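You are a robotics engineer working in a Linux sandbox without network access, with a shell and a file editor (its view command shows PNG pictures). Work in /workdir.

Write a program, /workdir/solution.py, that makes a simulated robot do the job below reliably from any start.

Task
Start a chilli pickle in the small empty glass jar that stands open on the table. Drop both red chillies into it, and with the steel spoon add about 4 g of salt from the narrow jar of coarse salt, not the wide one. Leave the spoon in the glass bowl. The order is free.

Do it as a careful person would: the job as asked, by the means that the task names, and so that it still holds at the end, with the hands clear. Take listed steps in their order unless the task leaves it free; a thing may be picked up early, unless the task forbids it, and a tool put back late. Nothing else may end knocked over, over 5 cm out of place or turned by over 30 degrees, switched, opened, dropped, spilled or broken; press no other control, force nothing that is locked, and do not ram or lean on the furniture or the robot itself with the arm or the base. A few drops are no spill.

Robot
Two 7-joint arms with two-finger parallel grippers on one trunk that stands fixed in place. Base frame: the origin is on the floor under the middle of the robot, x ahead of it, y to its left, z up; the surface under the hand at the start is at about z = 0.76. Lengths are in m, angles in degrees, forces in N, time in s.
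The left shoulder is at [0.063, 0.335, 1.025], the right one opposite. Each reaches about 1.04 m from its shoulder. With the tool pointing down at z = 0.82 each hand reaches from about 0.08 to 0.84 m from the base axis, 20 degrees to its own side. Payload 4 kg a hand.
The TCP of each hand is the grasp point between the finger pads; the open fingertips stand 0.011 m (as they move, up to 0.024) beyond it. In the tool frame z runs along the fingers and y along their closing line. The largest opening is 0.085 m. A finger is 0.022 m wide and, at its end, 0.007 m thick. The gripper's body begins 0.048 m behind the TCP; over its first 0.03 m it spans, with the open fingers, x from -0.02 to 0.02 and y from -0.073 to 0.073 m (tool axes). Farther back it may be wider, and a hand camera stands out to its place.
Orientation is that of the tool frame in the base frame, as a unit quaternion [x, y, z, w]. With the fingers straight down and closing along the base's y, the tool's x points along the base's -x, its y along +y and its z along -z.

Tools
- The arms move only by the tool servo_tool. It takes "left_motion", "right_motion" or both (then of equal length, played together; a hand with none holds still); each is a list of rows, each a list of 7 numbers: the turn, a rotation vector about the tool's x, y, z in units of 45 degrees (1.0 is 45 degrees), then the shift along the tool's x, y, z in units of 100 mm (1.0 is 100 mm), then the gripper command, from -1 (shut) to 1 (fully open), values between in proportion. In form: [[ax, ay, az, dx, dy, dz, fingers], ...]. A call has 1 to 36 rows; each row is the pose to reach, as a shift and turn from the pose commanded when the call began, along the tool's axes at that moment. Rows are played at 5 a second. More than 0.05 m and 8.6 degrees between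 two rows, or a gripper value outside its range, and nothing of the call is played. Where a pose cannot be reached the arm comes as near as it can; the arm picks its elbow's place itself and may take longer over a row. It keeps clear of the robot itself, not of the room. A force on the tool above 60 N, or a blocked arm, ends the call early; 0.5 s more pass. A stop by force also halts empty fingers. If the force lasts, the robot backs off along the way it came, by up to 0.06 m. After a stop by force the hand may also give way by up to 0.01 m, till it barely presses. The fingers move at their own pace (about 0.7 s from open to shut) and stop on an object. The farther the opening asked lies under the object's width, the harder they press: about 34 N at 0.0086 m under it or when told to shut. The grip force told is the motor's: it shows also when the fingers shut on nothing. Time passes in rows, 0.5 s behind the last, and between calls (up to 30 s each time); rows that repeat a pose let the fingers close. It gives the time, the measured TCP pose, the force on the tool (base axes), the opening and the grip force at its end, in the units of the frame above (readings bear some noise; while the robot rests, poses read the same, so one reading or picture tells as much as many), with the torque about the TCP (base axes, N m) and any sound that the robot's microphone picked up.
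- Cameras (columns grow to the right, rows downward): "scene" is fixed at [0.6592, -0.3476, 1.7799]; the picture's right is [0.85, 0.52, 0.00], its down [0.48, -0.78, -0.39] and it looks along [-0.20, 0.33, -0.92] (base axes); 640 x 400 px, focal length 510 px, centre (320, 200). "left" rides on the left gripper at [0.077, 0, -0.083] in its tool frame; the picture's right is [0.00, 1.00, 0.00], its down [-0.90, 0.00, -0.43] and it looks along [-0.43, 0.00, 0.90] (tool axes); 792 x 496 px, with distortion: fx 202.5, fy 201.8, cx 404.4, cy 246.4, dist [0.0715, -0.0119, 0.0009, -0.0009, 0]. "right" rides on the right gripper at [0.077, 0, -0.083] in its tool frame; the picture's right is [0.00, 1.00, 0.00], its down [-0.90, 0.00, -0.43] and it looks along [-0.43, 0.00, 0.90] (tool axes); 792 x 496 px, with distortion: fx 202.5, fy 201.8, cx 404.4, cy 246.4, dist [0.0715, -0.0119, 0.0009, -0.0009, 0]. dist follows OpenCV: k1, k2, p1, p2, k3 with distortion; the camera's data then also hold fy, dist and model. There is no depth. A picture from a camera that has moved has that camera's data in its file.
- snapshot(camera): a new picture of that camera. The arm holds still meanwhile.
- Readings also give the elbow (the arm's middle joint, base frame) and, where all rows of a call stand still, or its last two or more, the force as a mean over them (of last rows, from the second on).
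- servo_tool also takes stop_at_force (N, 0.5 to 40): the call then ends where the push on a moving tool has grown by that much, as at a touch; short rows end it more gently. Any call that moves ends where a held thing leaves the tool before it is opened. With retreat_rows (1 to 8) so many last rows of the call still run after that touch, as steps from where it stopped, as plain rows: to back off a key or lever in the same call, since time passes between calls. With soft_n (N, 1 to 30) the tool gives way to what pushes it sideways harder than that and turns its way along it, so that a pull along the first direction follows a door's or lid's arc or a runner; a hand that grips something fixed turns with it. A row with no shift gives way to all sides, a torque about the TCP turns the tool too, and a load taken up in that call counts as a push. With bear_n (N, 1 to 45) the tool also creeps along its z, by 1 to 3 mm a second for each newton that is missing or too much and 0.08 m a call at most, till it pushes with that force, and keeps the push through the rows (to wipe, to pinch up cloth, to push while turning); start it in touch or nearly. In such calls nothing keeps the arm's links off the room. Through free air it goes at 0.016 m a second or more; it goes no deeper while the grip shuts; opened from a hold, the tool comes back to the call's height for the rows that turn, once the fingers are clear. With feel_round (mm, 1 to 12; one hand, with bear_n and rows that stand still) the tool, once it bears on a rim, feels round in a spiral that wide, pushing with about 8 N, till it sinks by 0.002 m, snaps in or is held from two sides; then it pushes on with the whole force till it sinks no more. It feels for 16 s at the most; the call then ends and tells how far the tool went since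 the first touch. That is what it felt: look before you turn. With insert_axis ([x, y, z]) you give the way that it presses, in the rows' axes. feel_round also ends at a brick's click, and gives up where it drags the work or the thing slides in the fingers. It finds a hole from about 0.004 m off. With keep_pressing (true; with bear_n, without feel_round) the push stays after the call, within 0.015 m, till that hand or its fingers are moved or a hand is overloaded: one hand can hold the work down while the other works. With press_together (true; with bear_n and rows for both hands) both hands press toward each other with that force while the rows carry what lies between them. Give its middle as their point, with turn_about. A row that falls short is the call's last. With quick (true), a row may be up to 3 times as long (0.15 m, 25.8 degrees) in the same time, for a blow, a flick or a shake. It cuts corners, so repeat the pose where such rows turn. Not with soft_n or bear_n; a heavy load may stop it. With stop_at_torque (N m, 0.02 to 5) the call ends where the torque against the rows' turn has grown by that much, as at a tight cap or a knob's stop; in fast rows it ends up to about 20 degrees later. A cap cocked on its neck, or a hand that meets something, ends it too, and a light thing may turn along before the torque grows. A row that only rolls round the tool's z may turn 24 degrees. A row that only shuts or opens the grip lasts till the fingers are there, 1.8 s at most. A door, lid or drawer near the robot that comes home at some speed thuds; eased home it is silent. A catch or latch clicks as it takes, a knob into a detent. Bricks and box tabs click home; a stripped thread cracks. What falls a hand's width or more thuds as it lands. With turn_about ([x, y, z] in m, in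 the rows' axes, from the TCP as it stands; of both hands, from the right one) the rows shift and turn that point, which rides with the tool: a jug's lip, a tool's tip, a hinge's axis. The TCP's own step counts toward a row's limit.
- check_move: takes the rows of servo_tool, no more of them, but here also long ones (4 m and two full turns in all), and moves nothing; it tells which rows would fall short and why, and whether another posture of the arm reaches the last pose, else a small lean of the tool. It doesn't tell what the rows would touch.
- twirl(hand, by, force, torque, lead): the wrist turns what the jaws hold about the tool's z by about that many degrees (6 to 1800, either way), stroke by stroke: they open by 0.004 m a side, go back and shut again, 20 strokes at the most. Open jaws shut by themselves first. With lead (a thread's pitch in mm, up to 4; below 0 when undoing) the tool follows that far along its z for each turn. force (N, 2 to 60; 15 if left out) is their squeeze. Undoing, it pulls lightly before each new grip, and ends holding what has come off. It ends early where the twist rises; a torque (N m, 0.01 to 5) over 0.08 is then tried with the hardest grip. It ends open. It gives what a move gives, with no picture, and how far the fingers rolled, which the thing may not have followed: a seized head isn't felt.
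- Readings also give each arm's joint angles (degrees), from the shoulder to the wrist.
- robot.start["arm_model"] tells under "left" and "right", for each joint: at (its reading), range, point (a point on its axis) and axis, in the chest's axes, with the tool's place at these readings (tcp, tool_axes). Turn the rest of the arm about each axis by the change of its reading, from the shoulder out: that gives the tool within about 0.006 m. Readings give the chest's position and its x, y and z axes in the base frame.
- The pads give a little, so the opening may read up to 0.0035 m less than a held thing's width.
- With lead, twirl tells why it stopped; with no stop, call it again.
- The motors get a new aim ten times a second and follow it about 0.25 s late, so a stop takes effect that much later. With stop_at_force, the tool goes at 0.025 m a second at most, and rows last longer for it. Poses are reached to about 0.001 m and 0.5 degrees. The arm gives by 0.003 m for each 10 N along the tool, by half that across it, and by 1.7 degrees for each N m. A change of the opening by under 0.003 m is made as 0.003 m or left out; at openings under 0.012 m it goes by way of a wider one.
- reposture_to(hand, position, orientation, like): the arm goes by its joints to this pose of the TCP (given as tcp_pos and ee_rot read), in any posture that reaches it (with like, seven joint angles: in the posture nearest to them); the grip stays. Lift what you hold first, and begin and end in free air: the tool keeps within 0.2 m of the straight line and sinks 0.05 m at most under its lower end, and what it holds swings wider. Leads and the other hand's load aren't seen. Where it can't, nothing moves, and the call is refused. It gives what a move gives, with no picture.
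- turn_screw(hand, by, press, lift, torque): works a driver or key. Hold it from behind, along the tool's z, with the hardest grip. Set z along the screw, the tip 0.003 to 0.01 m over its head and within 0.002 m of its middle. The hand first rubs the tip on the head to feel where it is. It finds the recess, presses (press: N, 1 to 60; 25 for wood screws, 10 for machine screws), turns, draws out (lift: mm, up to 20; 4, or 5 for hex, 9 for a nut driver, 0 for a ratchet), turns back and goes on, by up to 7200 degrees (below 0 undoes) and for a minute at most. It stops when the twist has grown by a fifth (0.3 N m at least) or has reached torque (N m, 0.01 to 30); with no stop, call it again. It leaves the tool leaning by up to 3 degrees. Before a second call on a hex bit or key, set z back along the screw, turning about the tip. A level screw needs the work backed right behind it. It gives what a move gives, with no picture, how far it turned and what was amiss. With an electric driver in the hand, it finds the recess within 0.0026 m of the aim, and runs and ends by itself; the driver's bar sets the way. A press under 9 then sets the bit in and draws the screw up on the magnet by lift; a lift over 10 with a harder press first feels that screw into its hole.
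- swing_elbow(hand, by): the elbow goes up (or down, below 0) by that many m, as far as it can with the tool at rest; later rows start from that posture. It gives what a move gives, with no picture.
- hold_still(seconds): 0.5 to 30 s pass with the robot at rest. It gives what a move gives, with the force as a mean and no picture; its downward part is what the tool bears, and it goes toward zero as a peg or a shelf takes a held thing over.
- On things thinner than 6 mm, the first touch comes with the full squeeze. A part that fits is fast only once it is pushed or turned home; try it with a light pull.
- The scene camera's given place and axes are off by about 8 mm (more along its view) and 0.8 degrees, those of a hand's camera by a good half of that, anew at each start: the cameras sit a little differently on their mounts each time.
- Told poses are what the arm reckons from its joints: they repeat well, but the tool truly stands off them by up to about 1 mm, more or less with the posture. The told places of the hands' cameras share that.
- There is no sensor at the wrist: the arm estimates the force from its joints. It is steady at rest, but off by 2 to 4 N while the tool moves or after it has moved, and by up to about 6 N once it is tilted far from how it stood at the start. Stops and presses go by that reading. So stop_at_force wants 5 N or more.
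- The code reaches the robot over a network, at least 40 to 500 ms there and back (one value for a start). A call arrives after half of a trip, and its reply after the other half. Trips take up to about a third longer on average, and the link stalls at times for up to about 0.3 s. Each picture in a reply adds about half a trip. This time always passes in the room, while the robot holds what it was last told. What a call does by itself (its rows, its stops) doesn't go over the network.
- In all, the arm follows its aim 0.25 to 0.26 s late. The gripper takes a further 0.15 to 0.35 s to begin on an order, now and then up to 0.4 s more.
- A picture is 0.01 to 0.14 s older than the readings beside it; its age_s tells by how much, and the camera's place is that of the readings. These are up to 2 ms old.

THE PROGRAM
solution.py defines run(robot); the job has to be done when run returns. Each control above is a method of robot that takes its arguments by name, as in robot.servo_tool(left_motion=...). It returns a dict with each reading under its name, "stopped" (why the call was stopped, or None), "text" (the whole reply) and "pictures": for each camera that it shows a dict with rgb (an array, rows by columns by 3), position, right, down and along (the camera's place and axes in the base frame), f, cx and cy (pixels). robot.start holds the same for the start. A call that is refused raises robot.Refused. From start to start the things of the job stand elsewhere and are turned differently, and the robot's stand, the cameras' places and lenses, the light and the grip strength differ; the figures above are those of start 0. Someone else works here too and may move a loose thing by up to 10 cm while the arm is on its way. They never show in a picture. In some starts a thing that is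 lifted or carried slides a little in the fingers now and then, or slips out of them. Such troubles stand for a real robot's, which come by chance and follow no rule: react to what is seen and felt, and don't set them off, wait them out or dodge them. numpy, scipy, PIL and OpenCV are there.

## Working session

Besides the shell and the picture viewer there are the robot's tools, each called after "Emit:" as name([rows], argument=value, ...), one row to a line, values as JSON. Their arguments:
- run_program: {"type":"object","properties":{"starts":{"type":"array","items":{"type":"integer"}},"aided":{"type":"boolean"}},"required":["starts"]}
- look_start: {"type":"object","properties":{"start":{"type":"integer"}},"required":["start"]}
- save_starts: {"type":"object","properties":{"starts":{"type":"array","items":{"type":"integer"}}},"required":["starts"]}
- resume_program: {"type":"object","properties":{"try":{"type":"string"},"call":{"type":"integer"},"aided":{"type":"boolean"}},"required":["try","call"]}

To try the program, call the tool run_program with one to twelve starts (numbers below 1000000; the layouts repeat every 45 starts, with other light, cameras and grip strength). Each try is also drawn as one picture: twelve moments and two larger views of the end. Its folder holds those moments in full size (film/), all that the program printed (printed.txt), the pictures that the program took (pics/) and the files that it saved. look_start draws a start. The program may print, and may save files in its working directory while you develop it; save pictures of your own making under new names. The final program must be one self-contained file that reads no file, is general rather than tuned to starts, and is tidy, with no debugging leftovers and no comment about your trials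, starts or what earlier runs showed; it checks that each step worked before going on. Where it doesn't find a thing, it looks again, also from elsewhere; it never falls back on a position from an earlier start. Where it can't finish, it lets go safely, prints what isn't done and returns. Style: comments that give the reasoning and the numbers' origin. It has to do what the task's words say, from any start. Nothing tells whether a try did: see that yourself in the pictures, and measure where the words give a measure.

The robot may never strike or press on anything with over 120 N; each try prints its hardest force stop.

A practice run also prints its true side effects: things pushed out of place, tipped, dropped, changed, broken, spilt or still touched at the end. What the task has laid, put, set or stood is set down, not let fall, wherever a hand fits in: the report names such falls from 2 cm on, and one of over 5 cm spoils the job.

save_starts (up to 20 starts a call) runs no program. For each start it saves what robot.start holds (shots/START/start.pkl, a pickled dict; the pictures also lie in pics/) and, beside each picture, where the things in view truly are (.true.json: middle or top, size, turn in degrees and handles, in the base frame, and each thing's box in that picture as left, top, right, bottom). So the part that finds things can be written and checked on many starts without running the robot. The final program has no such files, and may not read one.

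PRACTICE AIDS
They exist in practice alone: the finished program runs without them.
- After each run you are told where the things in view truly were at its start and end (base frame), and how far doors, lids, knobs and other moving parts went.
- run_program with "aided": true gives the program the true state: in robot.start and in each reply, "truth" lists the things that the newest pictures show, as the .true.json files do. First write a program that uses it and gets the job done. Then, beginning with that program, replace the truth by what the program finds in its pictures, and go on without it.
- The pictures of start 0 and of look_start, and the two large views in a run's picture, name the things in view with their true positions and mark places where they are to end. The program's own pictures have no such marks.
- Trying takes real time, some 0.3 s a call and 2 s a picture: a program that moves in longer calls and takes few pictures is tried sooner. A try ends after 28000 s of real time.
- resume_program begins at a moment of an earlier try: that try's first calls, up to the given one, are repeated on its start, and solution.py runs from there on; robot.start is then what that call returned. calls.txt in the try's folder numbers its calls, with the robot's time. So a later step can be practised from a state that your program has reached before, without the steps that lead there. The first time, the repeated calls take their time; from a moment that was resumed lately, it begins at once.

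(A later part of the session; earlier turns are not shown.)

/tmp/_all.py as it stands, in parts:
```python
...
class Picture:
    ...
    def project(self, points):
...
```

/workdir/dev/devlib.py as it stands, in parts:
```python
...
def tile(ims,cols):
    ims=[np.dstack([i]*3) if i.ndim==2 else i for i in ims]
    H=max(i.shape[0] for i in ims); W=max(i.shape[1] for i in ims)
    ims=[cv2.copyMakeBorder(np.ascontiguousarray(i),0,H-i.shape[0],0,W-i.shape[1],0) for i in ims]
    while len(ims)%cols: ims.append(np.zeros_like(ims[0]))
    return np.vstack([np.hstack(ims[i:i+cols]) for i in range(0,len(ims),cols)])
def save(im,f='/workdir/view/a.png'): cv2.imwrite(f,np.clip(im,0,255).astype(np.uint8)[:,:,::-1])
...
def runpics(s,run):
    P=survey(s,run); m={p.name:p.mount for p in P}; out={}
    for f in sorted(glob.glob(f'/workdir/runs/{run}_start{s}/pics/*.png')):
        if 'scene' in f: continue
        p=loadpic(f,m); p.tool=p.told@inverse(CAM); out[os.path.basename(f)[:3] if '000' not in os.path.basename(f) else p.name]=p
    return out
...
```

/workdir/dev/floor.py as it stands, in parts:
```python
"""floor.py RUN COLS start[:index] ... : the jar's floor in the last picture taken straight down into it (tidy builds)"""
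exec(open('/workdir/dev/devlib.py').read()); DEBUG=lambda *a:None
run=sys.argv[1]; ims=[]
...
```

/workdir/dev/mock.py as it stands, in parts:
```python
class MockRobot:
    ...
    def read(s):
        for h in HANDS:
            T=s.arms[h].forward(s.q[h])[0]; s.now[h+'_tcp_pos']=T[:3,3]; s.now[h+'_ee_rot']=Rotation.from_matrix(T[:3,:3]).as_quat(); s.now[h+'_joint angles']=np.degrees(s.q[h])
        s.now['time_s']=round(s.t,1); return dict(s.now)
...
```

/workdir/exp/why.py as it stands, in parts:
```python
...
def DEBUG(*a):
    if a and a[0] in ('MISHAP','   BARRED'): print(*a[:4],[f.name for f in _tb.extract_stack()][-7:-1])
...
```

Emit:
run_program(starts=[98,99,100,101,102,103,104,105,106,107,108,109], aided=false)

```text
start 98: the program ran to its end; ended at 388 s after 227 calls; force stops 0; side effects: none; picture: runs/037_start98/film.png
truly, at the start (base frame, m): chilli middle [0.41, 0.039, 0.763], turned -6.0 degrees; empty jar middle [0.635, -0.004, 0.819], turned 68.0 degrees; chilli middle [0.411, -0.291, 0.764], turned -23.0 degrees; spoon middle [0.683, 0.21, 0.8], turned 13.0 degrees; salt jar middle [0.796, 0.047, 0.821], turned -34.0 degrees; glass bowl middle [0.638, 0.208, 0.787], turned -90.0 degrees; turmeric slice middle [0.497, -0.064, 0.767], turned 50.0 degrees; turmeric slice middle [0.519, -0.047, 0.773], turned -170.0 degrees; turmeric slice middle [0.502, -0.03, 0.768], turned 120.0 degrees; chilli middle [0.509, -0.153, 0.764], turned -90.0 degrees; blue saucer middle [0.515, -0.055, 0.769], turned -90.0 degrees; turmeric slice middle [0.517, -0.05, 0.768], turned -90.0 degrees; turmeric slice middle [0.526, -0.072, 0.769], turned -20.0 degrees; chilli middle [0.509, -0.223, 0.763], turned -95.0 degrees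; candle middle [0.49, 0.215, 0.782], turned -90.0 degrees; ginger slice middle [0.499, 0.069, 0.768], turned -20.0 degrees
truly, at the end (base frame, m): chilli middle [0.634, -0.005, 0.796], turned 79.0 degrees; empty jar middle [0.635, -0.004, 0.819], turned 68.0 degrees; chilli middle [0.637, -0.003, 0.792], turned -144.0 degrees; spoon middle [0.609, 0.184, 0.799], turned -137.0 degrees; salt jar middle [0.783, 0.111, 0.821], turned -76.0 degrees; glass bowl middle [0.641, 0.211, 0.787], turned -91.0 degrees; turmeric slice middle [0.519, -0.047, 0.773], turned -170.0 degrees; turmeric slice middle [0.526, -0.072, 0.769], turned -20.0 degrees; turmeric slice middle [0.517, -0.05, 0.768], turned -90.0 degrees; turmeric slice middle [0.497, -0.064, 0.767], turned 50.0 degrees; blue saucer middle [0.515, -0.055, 0.769], turned -90.0 degrees; turmeric slice middle [0.502, -0.03, 0.768], turned 120.0 degrees; chilli middle [0.509, -0.153, 0.764], turned -90.0 degrees; ginger slice middle [0.527, 0.059, 0.767], turned 50.0 degrees; lemon wedge middle [0.521, 0.431, 0.77], turned -85.0 degrees; lemon wedge middle [0.552, 0.431, 0.771], turned -88.0 degrees
In the jar: about 4.0 g of salt and 2 red chillies.

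start 99: the program ran to its end; ended at 446 s after 286 calls; force stops 0; side effects: none; picture: runs/037_start99/film.png
truly, at the start (base frame, m): chilli middle [0.29, -0.145, 0.763], turned -90.0 degrees; empty jar middle [0.819, 0.101, 0.819], turned -75.0 degrees; chilli middle [0.351, -0.073, 0.764], turned 135.0 degrees; spoon middle [0.683, 0.21, 0.8], turned 13.0 degrees; salt jar middle [0.81, 0.363, 0.821], turned 168.0 degrees; glass bowl middle [0.638, 0.208, 0.787], turned -90.0 degrees; candle middle [0.49, 0.215, 0.782], turned -90.0 degrees; lemon wedge middle [0.521, 0.431, 0.77], turned -85.0 degrees; lemon wedge middle [0.552, 0.431, 0.771], turned -88.0 degrees; lemon wedge middle [0.522, 0.477, 0.77], turned -98.0 degrees; lemon wedge middle [0.582, 0.431, 0.77], turned -100.0 degrees; steel plate middle [0.54, 0.455, 0.77], turned -90.0 degrees; lemon wedge middle [0.553, 0.48, 0.771], turned -91.0 degrees; lemon wedge middle [0.581, 0.48, 0.77], turned -83.0 degrees; turmeric slice middle [0.497, -0.064, 0.767], turned 50.0 degrees; turmeric slice middle [0.519, -0.047, 0.773], turned -170.0 degrees
truly, at the end (base frame, m): chilli middle [0.853, 0.175, 0.805], turned -61.0 degrees; empty jar middle [0.846, 0.168, 0.819], turned -59.0 degrees; chilli middle [0.847, 0.162, 0.793], turned 110.0 degrees; spoon middle [0.619, 0.178, 0.799], turned -122.0 degrees; salt jar middle [0.814, 0.361, 0.821], turned 164.0 degrees; glass bowl middle [0.641, 0.213, 0.787], turned -90.0 degrees; leafy twig middle [0.634, 0.132, 0.766], turned -90.0 degrees; chilli middle [0.508, -0.285, 0.763], turned -89.0 degrees; garlic bulb middle [0.666, -0.315, 0.771], turned 35.0 degrees; chilli middle [0.509, -0.223, 0.763], turned -95.0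 degrees; garlic bulb middle [0.656, -0.349, 0.772], turned -127.0 degrees; turmeric root middle [0.509, -0.384, 0.768], turned -90.0 degrees; garlic bulb middle [0.692, -0.342, 0.772], turned -156.0 degrees; garlic bulb middle [0.67, -0.386, 0.773], turned -95.0 degrees; chilli middle [0.509, -0.153, 0.764], turned -90.0 degrees; garlic bulb middle [0.707, -0.365, 0.771], turned -6.0 degrees
In the jar: about 3.9 g of salt and 2 red chillies.

start 100: the program ran to its end; ended at 366 s after 187 calls; force stops 0; side effects: none; picture: runs/037_start100/film.png
truly, at the start (base frame, m): chilli middle [0.347, -0.091, 0.763], turned -120.0 degrees; empty jar middle [0.638, -0.052, 0.819], turned 21.0 degrees; chilli middle [0.331, -0.254, 0.764], turned 32.0 degrees; spoon middle [0.683, 0.16, 0.8], turned 13.0 degrees; salt jar middle [0.939, 0.022, 0.821], turned 110.0 degrees; glass bowl middle [0.638, 0.158, 0.787], turned -90.0 degrees; chilli middle [0.509, -0.203, 0.764], turned -90.0 degrees; turmeric slice middle [0.497, -0.114, 0.767], turned 50.0 degrees; turmeric slice middle [0.519, -0.097, 0.773], turned -170.0 degrees; turmeric slice middle [0.526, -0.122, 0.769], turned -20.0 degrees; chilli middle [0.509, -0.273, 0.763], turned -95.0 degrees; blue saucer middle [0.515, -0.105, 0.769], turned -90.0 degrees; turmeric slice middle [0.517, -0.1, 0.768], turned -90.0 degrees; turmeric slice middle [0.502, -0.08, 0.768], turned 120.0 degrees; chilli middle [0.508, -0.335, 0.763], turned -89.0 degrees; ginger slice middle [0.499, 0.019, 0.768], turned -20.0 degrees
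truly, at the end (base frame, m): chilli middle [0.646, -0.042, 0.806], turned -66.0 degrees; empty jar middle [0.638, -0.052, 0.819], turned 21.0 degrees; chilli middle [0.655, -0.055, 0.804], turned 176.0 degrees; spoon middle [0.608, 0.134, 0.799], turned -141.0 degrees; salt jar middle [0.937, 0.024, 0.821], turned 110.0 degrees; glass bowl middle [0.64, 0.16, 0.787], turned -90.0 degrees; turmeric slice middle [0.519, -0.097, 0.773], turned -170.0 degrees; turmeric slice middle [0.526, -0.122, 0.769], turned -20.0 degrees; turmeric slice middle [0.517, -0.1, 0.768], turned -90.0 degrees; blue saucer middle [0.515, -0.105, 0.769], turned -90.0 degrees; turmeric slice middle [0.497, -0.114, 0.767], turned 50.0 degrees; turmeric slice middle [0.502, -0.08, 0.768], turned 120.0 degrees; lemon wedge middle [0.521, 0.381, 0.77], turned -85.0 degrees; lemon wedge middle [0.552, 0.381, 0.771], turned -88.0 degrees; chilli middle [0.509, -0.203, 0.764], turned -90.0 degrees; lemon wedge middle [0.582, 0.381, 0.77], turned -100.0 degrees
In the jar: about 3.7 g of salt and 2 red chillies.

start 101: the program ran to its end; ended at 390 s after 177 calls; force stops 0; side effects: none; picture: runs/037_start101/film.png
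truly, at the start (base frame, m): chilli middle [0.38, -0.229, 0.763], turned -30.0 degrees; empty jar middle [0.69, -0.06, 0.819], turned -105.0 degrees; chilli middle [0.388, 0.024, 0.764], turned 133.0 degrees; spoon middle [0.733, 0.16, 0.8], turned 13.0 degrees; salt jar middle [0.921, 0.044, 0.821], turned 61.0 degrees; glass bowl middle [0.688, 0.158, 0.787], turned -90.0 degrees; candle middle [0.54, 0.165, 0.782], turned -90.0 degrees; ginger slice middle [0.554, 0.048, 0.773], turned -170.0 degrees; ginger slice middle [0.552, 0.048, 0.768], turned -90.0 degrees; chilli middle [0.559, -0.203, 0.764], turned -90.0 degrees; ginger slice middle [0.549, 0.019, 0.768], turned -20.0 degrees; lemon wedge middle [0.571, 0.382, 0.77], turned -85.0 degrees; white saucer middle [0.565, 0.03, 0.769], turned -90.0 degrees; turmeric slice middle [0.547, -0.114, 0.767], turned 50.0 degrees; ginger slice middle [0.583, 0.04, 0.768], turned 120.0 degrees; chilli middle [0.559, -0.273, 0.763], turned -95.0 degrees
truly, at the end (base frame, m): chilli middle [0.702, -0.052, 0.807], turned 120.0 degrees; empty jar middle [0.69, -0.06, 0.819], turned -105.0 degrees; chilli middle [0.69, -0.066, 0.792], turned 144.0 degrees; spoon middle [0.656, 0.134, 0.799], turned -143.0 degrees; salt jar middle [0.92, 0.044, 0.821], turned 62.0 degrees; glass bowl middle [0.689, 0.159, 0.787], turned -90.0 degrees; turmeric slice middle [0.569, -0.097, 0.773], turned -170.0 degrees; turmeric slice middle [0.576, -0.122, 0.769], turned -20.0 degrees; turmeric slice middle [0.567, -0.1, 0.768], turned -90.0 degrees; turmeric slice middle [0.547, -0.114, 0.767], turned 50.0 degrees; blue saucer middle [0.565, -0.105, 0.769], turned -90.0 degrees; turmeric slice middle [0.552, -0.08, 0.768],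 turned 120.0 degrees; chilli middle [0.559, -0.203, 0.764], turned -90.0 degrees; lemon wedge middle [0.571, 0.382, 0.77], turned -85.0 degrees; lemon wedge middle [0.602, 0.381, 0.771], turned -88.0 degrees; ginger slice middle [0.577, 0.009, 0.767], turned 50.0 degrees
In the jar: about 4.1 g of salt and 2 red chillies.

start 102: the program ran to its end; ended at 493 s after 297 calls; force stops 0; side effects: none; picture: runs/037_start102/film.png
truly, at the start (base frame, m): chilli middle [0.284, 0.072, 0.763], turned -38.0 degrees; empty jar middle [0.661, -0.008, 0.819], turned 75.0 degrees; chilli middle [0.293, -0.211, 0.764], turned -125.0 degrees; spoon middle [0.683, 0.16, 0.8], turned 13.0 degrees; salt jar middle [1.007, 0.266, 0.821], turned 30.0 degrees; glass bowl middle [0.638, 0.158, 0.787], turned -90.0 degrees; candle middle [0.49, 0.165, 0.782], turned -90.0 degrees; ginger slice middle [0.504, 0.047, 0.773], turned -170.0 degrees; ginger slice middle [0.502, 0.048, 0.768], turned -90.0 degrees; ginger slice middle [0.533, 0.04, 0.768], turned 120.0 degrees; ginger slice middle [0.499, 0.019, 0.768], turned -20.0 degrees; white saucer middle [0.515, 0.03, 0.769], turned -90.0 degrees; lemon wedge middle [0.521, 0.381, 0.77], turned -85.0 degrees; ginger slice middle [0.527, 0.009, 0.767], turned 50.0 degrees; lemon wedge middle [0.552, 0.381, 0.771], turned -88.0 degrees; leafy twig middle [0.634, 0.082, 0.766], turned -90.0 degrees
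truly, at the end (base frame, m): chilli middle [0.674, 0.008, 0.807], turned -110.0 degrees; empty jar middle [0.662, 0.017, 0.819], turned 75.0 degrees; chilli middle [0.657, 0.023, 0.793], turned -110.0 degrees; spoon middle [0.61, 0.135, 0.799], turned -140.0 degrees; salt jar middle [1.006, 0.266, 0.821], turned 35.0 degrees; glass bowl middle [0.643, 0.161, 0.787], turned -91.0 degrees; ginger slice middle [0.504, 0.047, 0.773], turned -170.0 degrees; ginger slice middle [0.533, 0.04, 0.768], turned 120.0 degrees; ginger slice middle [0.502, 0.048, 0.768], turned -90.0 degrees; white saucer middle [0.515, 0.03, 0.769], turned -90.0 degrees; candle middle [0.49, 0.165, 0.782], turned -90.0 degrees; ginger slice middle [0.527, 0.009, 0.767], turned 50.0 degrees; ginger slice middle [0.499, 0.019, 0.768], turned -20.0 degrees; leafy twig middle [0.634, 0.082, 0.766], turned -90.0 degrees; chilli middle [0.509, -0.273, 0.763], turned -95.0 degrees; chilli middle [0.508, -0.335, 0.763], turned -89.0 degrees
In the jar: about 3.7 g of salt and 2 red chillies.

start 103: the program ran to its end; ended at 353 s after 191 calls; force stops 0; side effects: none; picture: runs/037_start103/film.png
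truly, at the start (base frame, m): chilli middle [0.24, -0.205, 0.763], turned 161.0 degrees; empty jar middle [0.878, 0.015, 0.819], turned -70.0 degrees; chilli middle [0.406, -0.355, 0.764], turned -51.0 degrees; spoon middle [0.683, 0.16, 0.8], turned 13.0 degrees; salt jar middle [0.8, 0.282, 0.821], turned -108.0 degrees; glass bowl middle [0.638, 0.158, 0.787], turned -90.0 degrees; candle middle [0.49, 0.165, 0.782], turned -90.0 degrees; ginger slice middle [0.504, 0.047, 0.773], turned -170.0 degrees; ginger slice middle [0.502, 0.048, 0.768], turned -90.0 degrees; ginger slice middle [0.499, 0.019, 0.768], turned -20.0 degrees; ginger slice middle [0.533, 0.04, 0.768], turned 120.0 degrees; white saucer middle [0.515, 0.03, 0.769], turned -90.0 degrees; ginger slice middle [0.527, 0.009, 0.767], turned 50.0 degrees; leafy twig middle [0.634, 0.082, 0.766], turned -90.0 degrees; chilli middle [0.509, -0.203, 0.764], turned -90.0 degrees; chilli middle [0.509, -0.273, 0.763], turned -95.0 degrees
truly, at the end (base frame, m): chilli middle [0.879, 0.014, 0.796], turned -76.0 degrees; empty jar middle [0.878, 0.013, 0.819], turned -70.0 degrees; chilli middle [0.88, 0.002, 0.794], turned 129.0 degrees; spoon middle [0.618, 0.127, 0.799], turned -125.0 degrees; salt jar middle [0.805, 0.283, 0.821], turned -108.0 degrees; glass bowl middle [0.641, 0.161, 0.787], turned -89.0 degrees; chilli middle [0.509, -0.273, 0.763], turned -95.0 degrees; chilli middle [0.508, -0.335, 0.763], turned -89.0 degrees; leafy twig middle [0.634, 0.082, 0.766], turned -90.0 degrees; chilli middle [0.509, -0.203, 0.764], turned -90.0 degrees; garlic bulb middle [0.666, -0.365, 0.771], turned 35.0 degrees; garlic bulb middle [0.656, -0.399, 0.772], turned -127.0 degrees; garlic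 bulb middle [0.692, -0.392, 0.772], turned -156.0 degrees; turmeric root middle [0.509, -0.434, 0.768], turned -90.0 degrees; turmeric slice middle [0.526, -0.122, 0.769], turned -20.0 degrees; garlic bulb middle [0.67, -0.436, 0.773], turned -95.0 degrees
In the jar: about 4.4 g of salt and 2 red chillies.

start 104: the program ran to its end; ended at 382 s after 190 calls; force stops 0; side effects: none; picture: runs/037_start104/film.png
truly, at the start (base frame, m): chilli middle [0.31, 0.037, 0.763], turned 71.0 degrees; empty jar middle [0.657, -0.029, 0.819], turned 179.0 degrees; chilli middle [0.275, -0.094, 0.764], turned 6.0 degrees; spoon middle [0.683, 0.16, 0.8], turned 13.0 degrees; salt jar middle [0.858, 0.033, 0.821], turned -12.0 degrees; glass bowl middle [0.638, 0.158, 0.787], turned -90.0 degrees; candle middle [0.49, 0.165, 0.782], turned -90.0 degrees; chilli middle [0.509, -0.203, 0.764], turned -90.0 degrees; turmeric slice middle [0.497, -0.114, 0.767], turned 50.0 degrees; turmeric slice middle [0.519, -0.097, 0.773], turned -170.0 degrees; chilli middle [0.509, -0.273, 0.763], turned -95.0 degrees; turmeric slice middle [0.526, -0.122, 0.769], turned -20.0 degrees; blue saucer middle [0.515, -0.105, 0.769], turned -90.0 degrees; turmeric slice middle [0.517, -0.1, 0.768], turned -90.0 degrees; turmeric slice middle [0.502, -0.08, 0.768], turned 120.0 degrees; ginger slice middle [0.504, 0.048, 0.773], turned -170.0 degrees
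truly, at the end (base frame, m): chilli middle [0.642, -0.047, 0.796], turned 60.0 degrees; empty jar middle [0.643, -0.044, 0.819], turned 179.0 degrees; chilli middle [0.645, -0.041, 0.792], turned -178.0 degrees; spoon middle [0.604, 0.137, 0.8], turned -137.0 degrees; salt jar middle [0.858, 0.032, 0.821], turned -7.0 degrees; glass bowl middle [0.64, 0.161, 0.787], turned -90.0 degrees; turmeric slice middle [0.519, -0.097, 0.773], turned -170.0 degrees; turmeric slice middle [0.526, -0.122, 0.769], turned -20.0 degrees; turmeric slice middle [0.517, -0.1, 0.768], turned -90.0 degrees; turmeric slice middle [0.502, -0.08, 0.768], turned 120.0 degrees; blue saucer middle [0.515, -0.105, 0.769], turned -90.0 degrees; turmeric slice middle [0.497, -0.114, 0.767], turned 50.0 degrees; lemon wedge middle [0.521, 0.382, 0.77], turned -85.0 degrees; lemon wedge middle [0.552, 0.381, 0.771], turned -88.0 degrees; lemon wedge middle [0.582, 0.382, 0.77], turned -100.0 degrees; chilli middle [0.509, -0.203, 0.764], turned -90.0 degrees
In the jar: about 3.8 g of salt and 2 red chillies.

start 105: the program ran to its end; ended at 334 s after 194 calls; force stops 0; side effects: none; picture: runs/037_start105/film.png
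truly, at the start (base frame, m): chilli middle [0.353, -0.182, 0.763], turned -176.0 degrees; empty jar middle [0.823, 0.05, 0.819], turned -178.0 degrees; chilli middle [0.39, -0.359, 0.764], turned -148.0 degrees; spoon middle [0.683, 0.16, 0.8], turned 13.0 degrees; salt jar middle [0.842, 0.152, 0.821], turned 8.0 degrees; glass bowl middle [0.638, 0.158, 0.787], turned -90.0 degrees; candle middle [0.49, 0.165, 0.782], turned -90.0 degrees; ginger slice middle [0.504, 0.048, 0.773], turned -170.0 degrees; ginger slice middle [0.502, 0.048, 0.768], turned -90.0 degrees; ginger slice middle [0.499, 0.019, 0.768], turned -20.0 degrees; ginger slice middle [0.533, 0.04, 0.768], turned 120.0 degrees; white saucer middle [0.515, 0.03, 0.769], turned -90.0 degrees; ginger slice middle [0.527, 0.009, 0.767], turned 50.0 degrees; chilli middle [0.509, -0.203, 0.764], turned -90.0 degrees; turmeric slice middle [0.497, -0.114, 0.767], turned 50.0 degrees; turmeric slice middle [0.519, -0.097, 0.773], turned -170.0 degrees
truly, at the end (base frame, m): chilli middle [0.83, 0.046, 0.796], turned 153.0 degrees; empty jar middle [0.831, 0.045, 0.819], turned -173.0 degrees; chilli middle [0.832, 0.049, 0.792], turned 171.0 degrees; spoon middle [0.626, 0.121, 0.799], turned -111.0 degrees; salt jar middle [0.841, 0.152, 0.821], turned 7.0 degrees; glass bowl middle [0.639, 0.16, 0.787], turned -90.0 degrees; leafy twig middle [0.634, 0.082, 0.766], turned -90.0 degrees; chilli middle [0.509, -0.273, 0.763], turned -95.0 degrees; chilli middle [0.508, -0.335, 0.763], turned -89.0 degrees; chilli middle [0.509, -0.203, 0.764], turned -90.0 degrees; garlic bulb middle [0.666, -0.365, 0.771], turned 35.0 degrees; garlic bulb middle [0.656, -0.399, 0.772], turned -127.0 degrees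; ginger slice middle [0.533, 0.04, 0.768], turned 120.0 degrees; garlic bulb middle [0.692, -0.392, 0.772], turned -156.0 degrees; turmeric root middle [0.51, -0.434, 0.768], turned -90.0 degrees; turmeric slice middle [0.526, -0.122, 0.769], turned -20.0 degrees
In the jar: about 4.4 g of salt and 2 red chillies.

start 106: the program ran to its end; ended at 214 s after 119 calls; force stops 0; side effects: none; picture: runs/037_start106/film.png
truly, at the start (base frame, m): chilli middle [0.981, -0.609, 0.763], turned 102.0 degrees; empty jar middle [0.999, -0.22, 0.819], turned 1.0 degrees; chilli middle [1.193, -0.643, 0.764], turned 99.0 degrees; spoon middle [0.84, -0.217, 0.8], turned 103.0 degrees; salt jar middle [0.982, 0.174, 0.821], turned 164.0 degrees; glass bowl middle [0.842, -0.262, 0.787], turned 0.0 degrees; steel bowl middle [0.555, -0.07, 0.815], turned 0.0 degrees; clay cup middle [0.545, -0.175, 0.78], turned 0.0 degrees
truly, at the end (base frame, m): chilli middle [1.021, -0.254, 0.81], turned 152.0 degrees; empty jar middle [1.003, -0.249, 0.819], turned 5.0 degrees; chilli middle [1.193, -0.643, 0.764], turned 99.0 degrees; spoon middle [0.84, -0.217, 0.8], turned 103.0 degrees; salt jar middle [0.982, 0.174, 0.821], turned 164.0 degrees; glass bowl middle [0.842, -0.262, 0.787], turned 0.0 degrees; leafy twig middle [0.918, -0.266, 0.766], turned 0.0 degrees; candle middle [0.835, -0.41, 0.782], turned 0.0 degrees; ginger slice middle [0.96, -0.367, 0.768], turned -150.0 degrees; ginger slice middle [0.952, -0.396, 0.773], turned -80.0 degrees; ginger slice middle [0.952, -0.398, 0.768], turned 0.0 degrees; white saucer middle [0.97, -0.385, 0.769], turned 0.0 degrees; ginger slice middle [0.991, -0.373, 0.767], turned 140.0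 degrees; ginger slice middle [0.981, -0.401, 0.768], turned 70.0 degrees; orange lid middle [1.172, 0.172, 0.889], turned -14.0 degrees; turmeric slice middle [1.08, -0.398, 0.768], turned -150.0 degrees
Trying again: the right hand has no clear way to the place.
Trying again: the right hand has no clear way to the place.
Trying again: 1 out of reach.
Trying again: 1 out of reach.
Trying again: the right hand has no clear way to the place.
Trying again: the right hand has no clear way to the place.
Trying again: 1 out of reach.
Trying again: 1 out of reach.
Not done: add the salt (the right hand has no clear way to the place).
Not done: drop both red chillies in (1 out of reach).
In the jar: about 0.0 g of salt and 1 red chillies.

start 107: the program ran to its end; ended at 522 s after 250 calls; force stops 0; side effects: none; picture: runs/037_start107/film.png
truly, at the start (base frame, m): chilli middle [0.36, -0.044, 0.763], turned -49.0 degrees; empty jar middle [0.81, 0.071, 0.819], turned 17.0 degrees; chilli middle [0.25, -0.128, 0.764], turned -75.0 degrees; spoon middle [0.683, 0.21, 0.8], turned 13.0 degrees; salt jar middle [0.855, 0.375, 0.821], turned -159.0 degrees; glass bowl middle [0.638, 0.208, 0.787], turned -90.0 degrees; candle middle [0.49, 0.215, 0.782], turned -90.0 degrees; turmeric slice middle [0.497, -0.064, 0.767], turned 50.0 degrees; turmeric slice middle [0.519, -0.047, 0.773], turned -170.0 degrees; chilli middle [0.509, -0.153, 0.764], turned -90.0 degrees; turmeric slice middle [0.502, -0.03, 0.768], turned 120.0 degrees; blue saucer middle [0.515, -0.055, 0.769], turned -90.0 degrees; turmeric slice middle [0.526, -0.072, 0.769], turned -20.0 degrees; turmeric slice middle [0.517, -0.05, 0.768], turned -90.0 degrees; ginger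 slice middle [0.504, 0.097, 0.773], turned -170.0 degrees; chilli middle [0.509, -0.223, 0.763], turned -95.0 degrees
truly, at the end (base frame, m): chilli middle [0.779, 0.079, 0.796], turned -35.0 degrees; empty jar middle [0.777, 0.08, 0.819], turned 17.0 degrees; chilli middle [0.784, 0.094, 0.803], turned -124.0 degrees; spoon middle [0.629, 0.171, 0.799], turned -107.0 degrees; salt jar middle [0.855, 0.373, 0.821], turned -154.0 degrees; glass bowl middle [0.64, 0.211, 0.787], turned -90.0 degrees; leafy twig middle [0.634, 0.132, 0.766], turned -90.0 degrees; ginger slice middle [0.533, 0.09, 0.768], turned 120.0 degrees; chilli middle [0.508, -0.285, 0.763], turned -89.0 degrees; garlic bulb middle [0.666, -0.315, 0.771], turned 35.0 degrees; chilli middle [0.509, -0.223, 0.763], turned -95.0 degrees; garlic bulb middle [0.656, -0.349, 0.772], turned -127.0 degrees; ginger slice middle [0.527, 0.059, 0.767], turned 50.0 degrees; ginger slice middle [0.504, 0.097, 0.773], turned -170.0 degrees; white saucer middle [0.515, 0.08, 0.769], turned -90.0 degrees; turmeric root middle [0.509, -0.384, 0.768], turned -90.0 degrees
Trying again: the salt jar slipped out of the left hand.
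In the jar: about 4.2 g of salt and 2 red chillies.

start 108: the program ran to its end; ended at 411 s after 232 calls; force stops 0; side effects: none; picture: runs/037_start108/film.png
truly, at the start (base frame, m): chilli middle [0.618, -0.205, 0.763], turned -62.0 degrees; empty jar middle [0.996, 0.13, 0.819], turned -10.0 degrees; chilli middle [0.835, -0.459, 0.764], turned 97.0 degrees; spoon middle [0.794, 0.172, 0.8], turned 58.0 degrees; salt jar middle [1.008, 0.481, 0.821], turned 98.0 degrees; glass bowl middle [0.764, 0.139, 0.787], turned -45.0 degrees; lemon wedge middle [0.491, 0.247, 0.77], turned -53.0 degrees; lemon wedge middle [0.511, 0.271, 0.771], turned -46.0 degrees; lemon wedge middle [0.523, 0.214, 0.77], turned -40.0 degrees; lemon wedge middle [0.545, 0.236, 0.771], turned -43.0 degrees; steel plate middle [0.52, 0.244, 0.77], turned -45.0 degrees; lemon wedge middle [0.531, 0.291, 0.77], turned -38.0 degrees; lemon wedge middle [0.566, 0.257, 0.77], turned -55.0 degrees
truly, at the end (base frame, m): chilli middle [0.995, 0.152, 0.807], turned -69.0 degrees; empty jar middle [0.989, 0.139, 0.819], turned -11.0 degrees; chilli middle [0.997, 0.141, 0.808], turned 42.0 degrees; spoon middle [0.756, 0.101, 0.799], turned -101.0 degrees; salt jar middle [1.026, 0.485, 0.821], turned 97.0 degrees; glass bowl middle [0.763, 0.142, 0.787], turned -45.0 degrees; leafy twig middle [0.814, 0.082, 0.766], turned -45.0 degrees; ginger slice middle [0.772, -0.019, 0.768], turned 165.0 degrees; ginger slice middle [0.791, -0.045, 0.767], turned 95.0 degrees; ginger slice middle [0.747, -0.034, 0.773], turned -125.0 degrees; white saucer middle [0.767, -0.039, 0.769], turned -45.0 degrees; candle middle [0.654, 0.039, 0.782], turned -45.0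 degrees; ginger slice middle [0.745, -0.035, 0.768], turned -45.0 degrees; ginger slice middle [0.764, -0.058, 0.768], turned 25.0 degrees; turmeric end middle [1.119, 0.193, 0.765], turned -45.0 degrees; turmeric slice middle [0.86, -0.125, 0.773], turned -125.0 degrees
In the jar: about 3.8 g of salt and 2 red chillies.

start 109: the program ran to its end; ended at 348 s after 187 calls; force stops 0; side effects: none; picture: runs/037_start109/film.png
truly, at the start (base frame, m): chilli middle [0.383, -0.184, 0.763], turned 17.0 degrees; empty jar middle [0.79, 0.034, 0.819], turned -134.0 degrees; chilli middle [0.357, -0.279, 0.764], turned 92.0 degrees; spoon middle [0.683, 0.16, 0.8], turned 13.0 degrees; salt jar middle [0.74, 0.298, 0.821], turned 111.0 degrees; glass bowl middle [0.638, 0.158, 0.787], turned -90.0 degrees; turmeric slice middle [0.497, -0.114, 0.767], turned 50.0 degrees; turmeric slice middle [0.502, -0.08, 0.768], turned 120.0 degrees; turmeric slice middle [0.519, -0.097, 0.773], turned -170.0 degrees; turmeric slice middle [0.517, -0.1, 0.768], turned -90.0 degrees; blue saucer middle [0.515, -0.105, 0.769], turned -90.0 degrees; turmeric slice middle [0.526, -0.122, 0.769], turned -20.0 degrees; ginger slice middle [0.499, 0.019, 0.768], turned -20.0 degrees; chilli middle [0.509, -0.203, 0.764], turned -90.0 degrees; ginger slice middle [0.504, 0.047, 0.773], turned -170.0 degrees; ginger slice middle [0.527, 0.009, 0.767], turned 50.0 degrees
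truly, at the end (base frame, m): chilli middle [0.813, 0.034, 0.804], turned -20.0 degrees; empty jar middle [0.804, 0.03, 0.819], turned -134.0 degrees; chilli middle [0.801, 0.039, 0.793], turned -106.0 degrees; spoon middle [0.615, 0.126, 0.799], turned -125.0 degrees; salt jar middle [0.743, 0.298, 0.821], turned 112.0 degrees; glass bowl middle [0.639, 0.159, 0.787], turned -90.0 degrees; leafy twig middle [0.634, 0.082, 0.766], turned -90.0 degrees; chilli middle [0.509, -0.273, 0.763], turned -95.0 degrees; chilli middle [0.508, -0.335, 0.763], turned -89.0 degrees; chilli middle [0.509, -0.203, 0.764], turned -90.0 degrees; ginger slice middle [0.533, 0.04, 0.768], turned 120.0 degrees; garlic bulb middle [0.666, -0.365, 0.771], turned 35.0 degrees; garlic bulb middle [0.656, -0.399, 0.772], turned -127.0 degrees; ginger slice middle [0.527, 0.009, 0.767], turned 50.0 degrees; ginger slice middle [0.504, 0.047, 0.773], turned -170.0 degrees; white saucer middle [0.515, 0.03, 0.769], turned -90.0 degrees
In the jar: about 4.3 g of salt and 2 red chillies.
```

```bash
cd /workdir && python3 dev/floor.py 037 3 98 99 100 101 102 103 | grep -v '^cal' && cp view/a.png view/b.png && python3 dev/floor.py 037 3 104 105 107 108 109 | grep -v '^cal'
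```

```text
98 [('073', 4.94, 0), ('095', 3.04, np.float64(2.62)), ('129', 3.9, np.float64(4.26))]
99 [('141', 6.75, 0), ('163', 4.18, np.float64(3.12)), ('247', 4.56, np.float64(3.44))]
100 [('074', 4.84, 0), ('096', 2.94, np.float64(2.62)), ('123', 3.52, np.float64(3.28)), ('143', 3.9, np.float64(3.61))]
101 [('076', 5.32, 0), ('098', 3.71, np.float64(3.12)), ('130', 4.28, np.float64(4.13))]
102 [('106', 5.04, 0), ('133', 3.04, np.float64(3.03)), ('257', 3.8, np.float64(3.85))]
103 [('089', 6.55, 0), ('113', 2.94, np.float64(2.95)), ('136', 4.56, np.float64(4.6))]
104 [('103', 5.13, 0), ('126', 3.61, np.float64(3.42)), ('148', 4.08, np.float64(3.67))]
105 [('091', 3.33, 0), ('115', 3.8, np.float64(3.2)), ('143', 4.56, np.float64(4.29))]
107 [('136', 5.89, 0), ('159', 3.23, np.float64(3.61)), ('188', 3.33, np.float64(3.85)), ('210', 3.99, np.float64(4.59))]
108 []
109 [('097', 2.47, 0), ('122', 3.33, np.float64(3.13)), ('143', 3.9, np.float64(4.69))]
```

View /workdir/view/b.png

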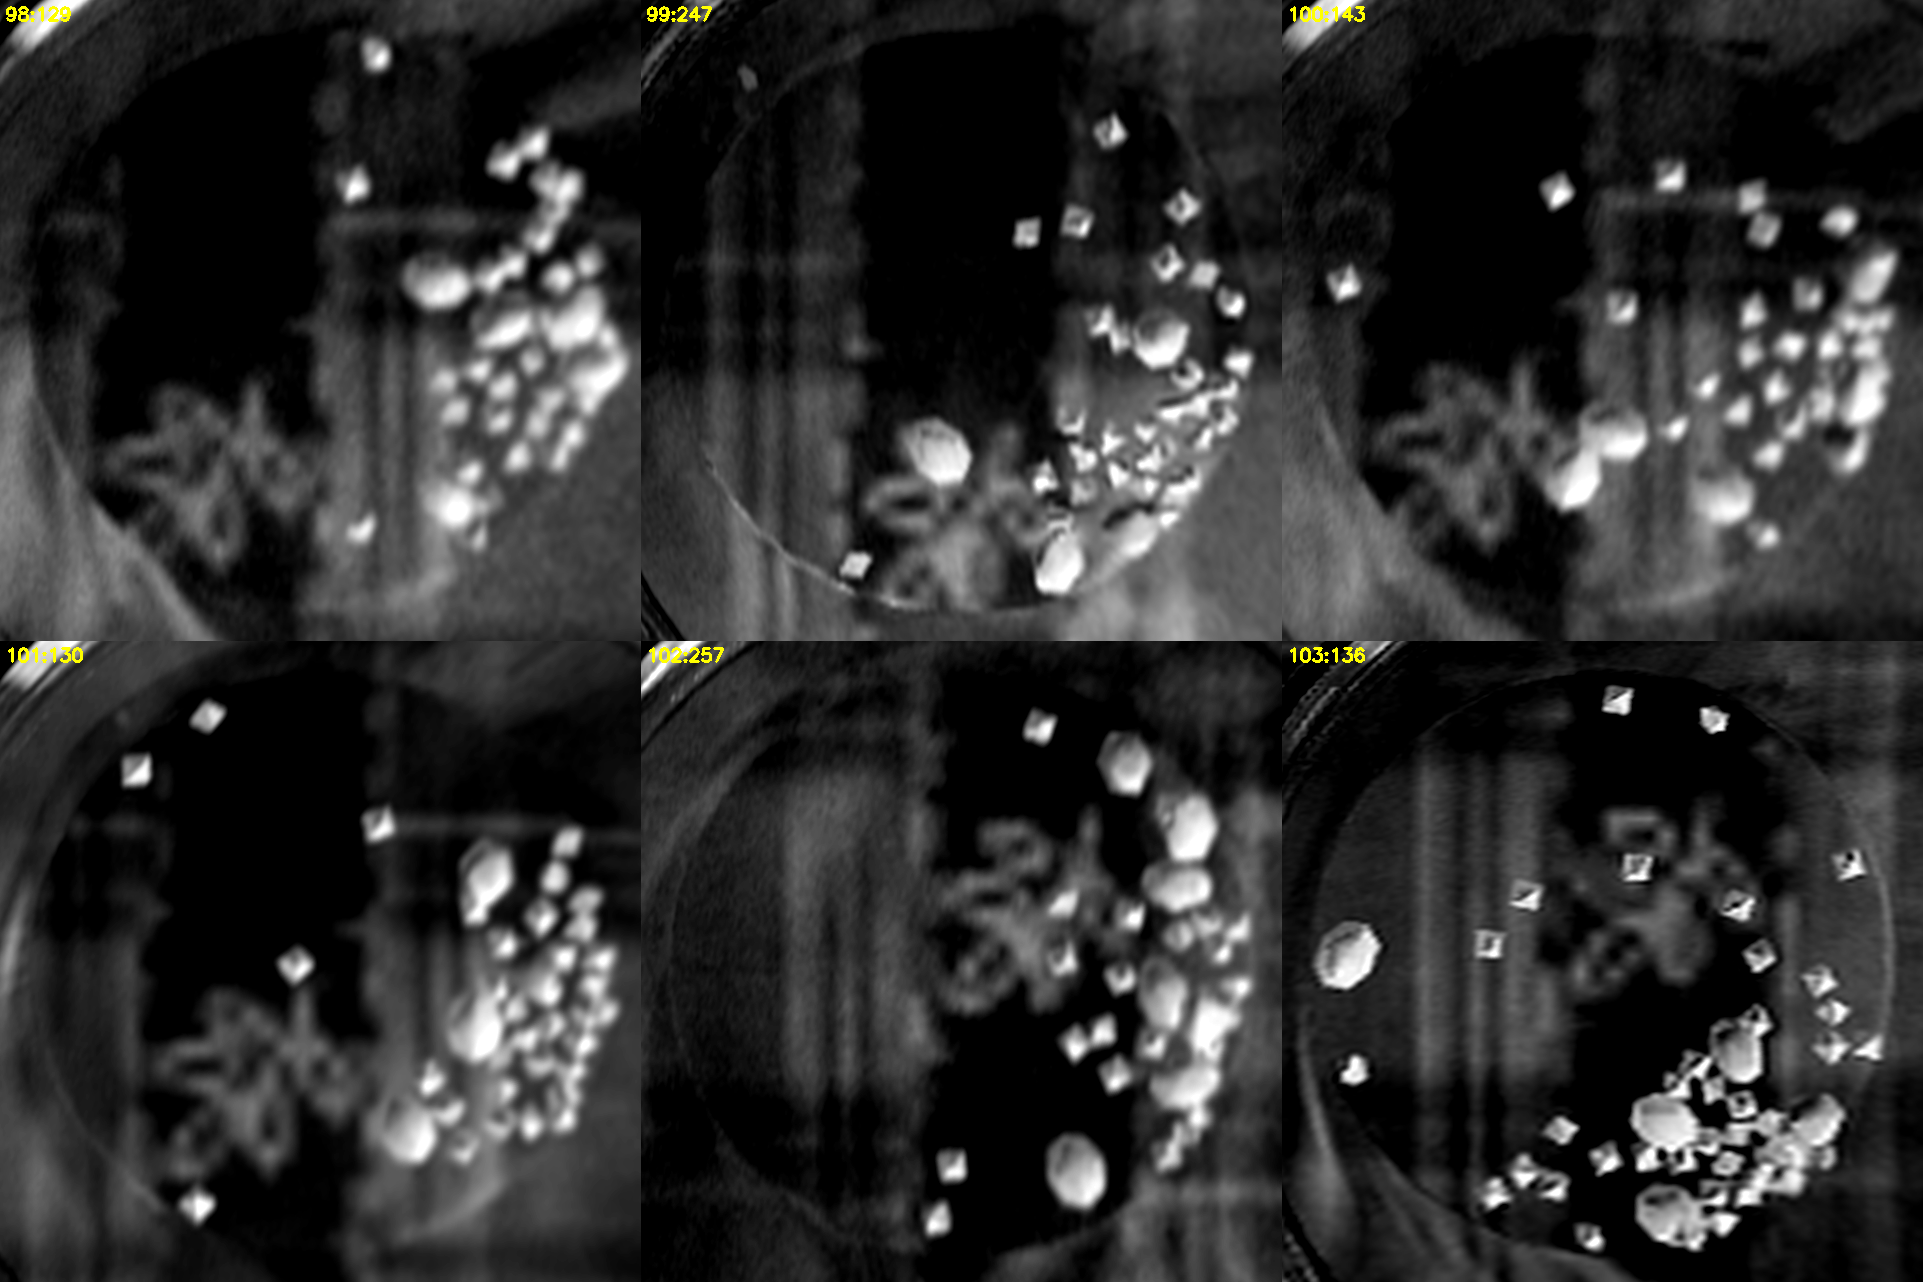

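View /workdir/view/a.png

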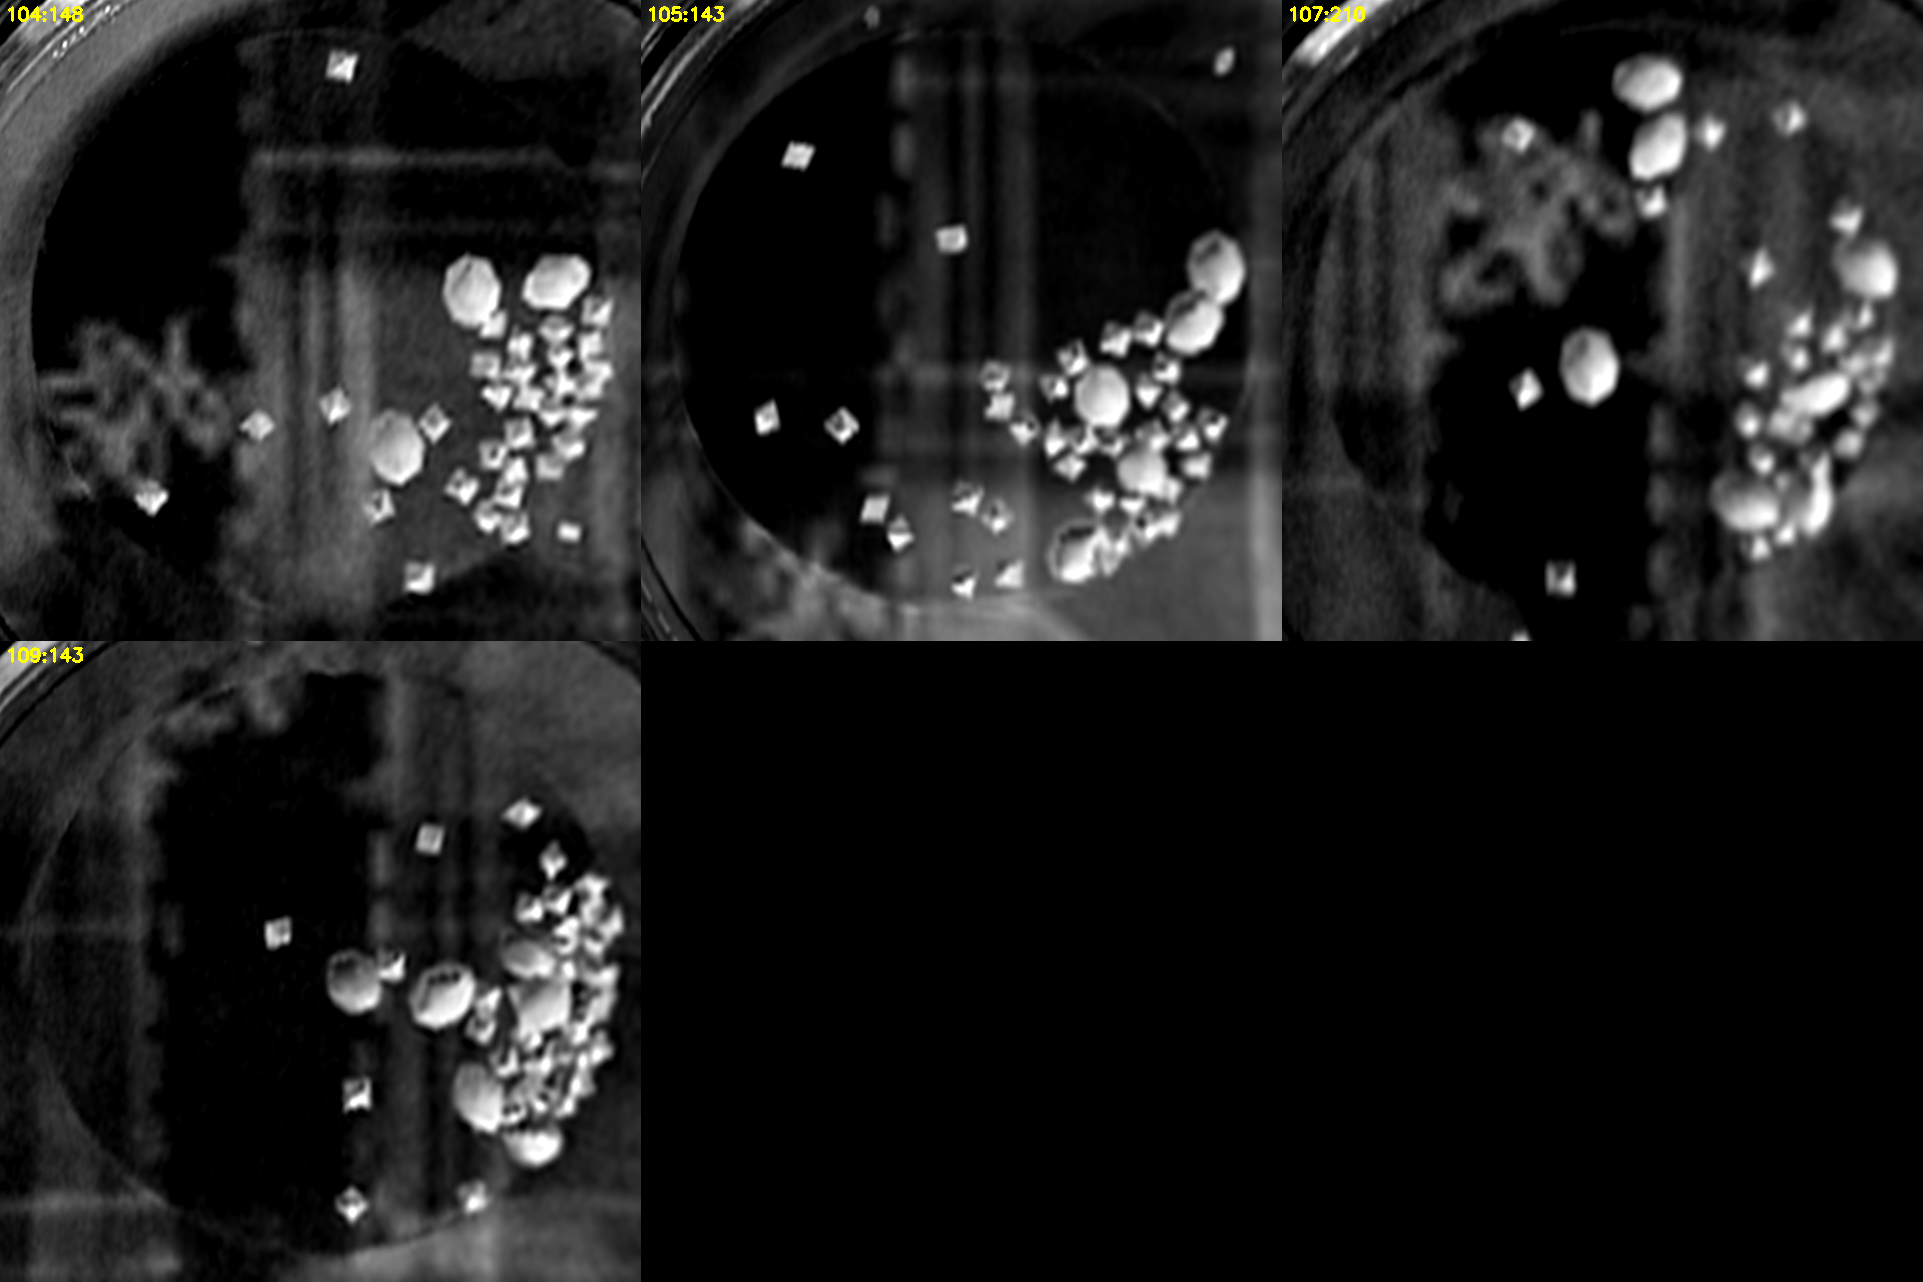

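```bash
cd /workdir && cat > /tmp/v108.py <<'EOF'
exec(open('/workdir/dev/devlib.py').read()); DEBUG=lambda *a:None
P=runpics(108,'037'); ims=[]
rim=np.array([0.989,0.139,0.878]); fl=np.array([0.989,0.139,0.765])
for n,p in P.items():
    if not n.isdigit(): continue
    d=np.linalg.norm(p.eye-fl); uv=p.project(fl[None])[0]
    if d<0.36 and 30<uv[0]<760 and 30<uv[1]<466 and int(n)>95:
        r=int(0.055*202/d); u,v=uv.astype(int)
        im=cv2.resize(p.rgb[max(0,v-r):v+r,max(0,u-r):u+r],(380,380),interpolation=cv2.INTER_LANCZOS4).copy()
        cv2.putText(im,'%s%s %.2f'%(n,p.name[0],d),(3,18),0,0.6,(255,255,0),2); ims.append(im)
print(len(ims)); save(tile(ims,5))
EOF
python3 /tmp/v108.py
```

```text
7
```

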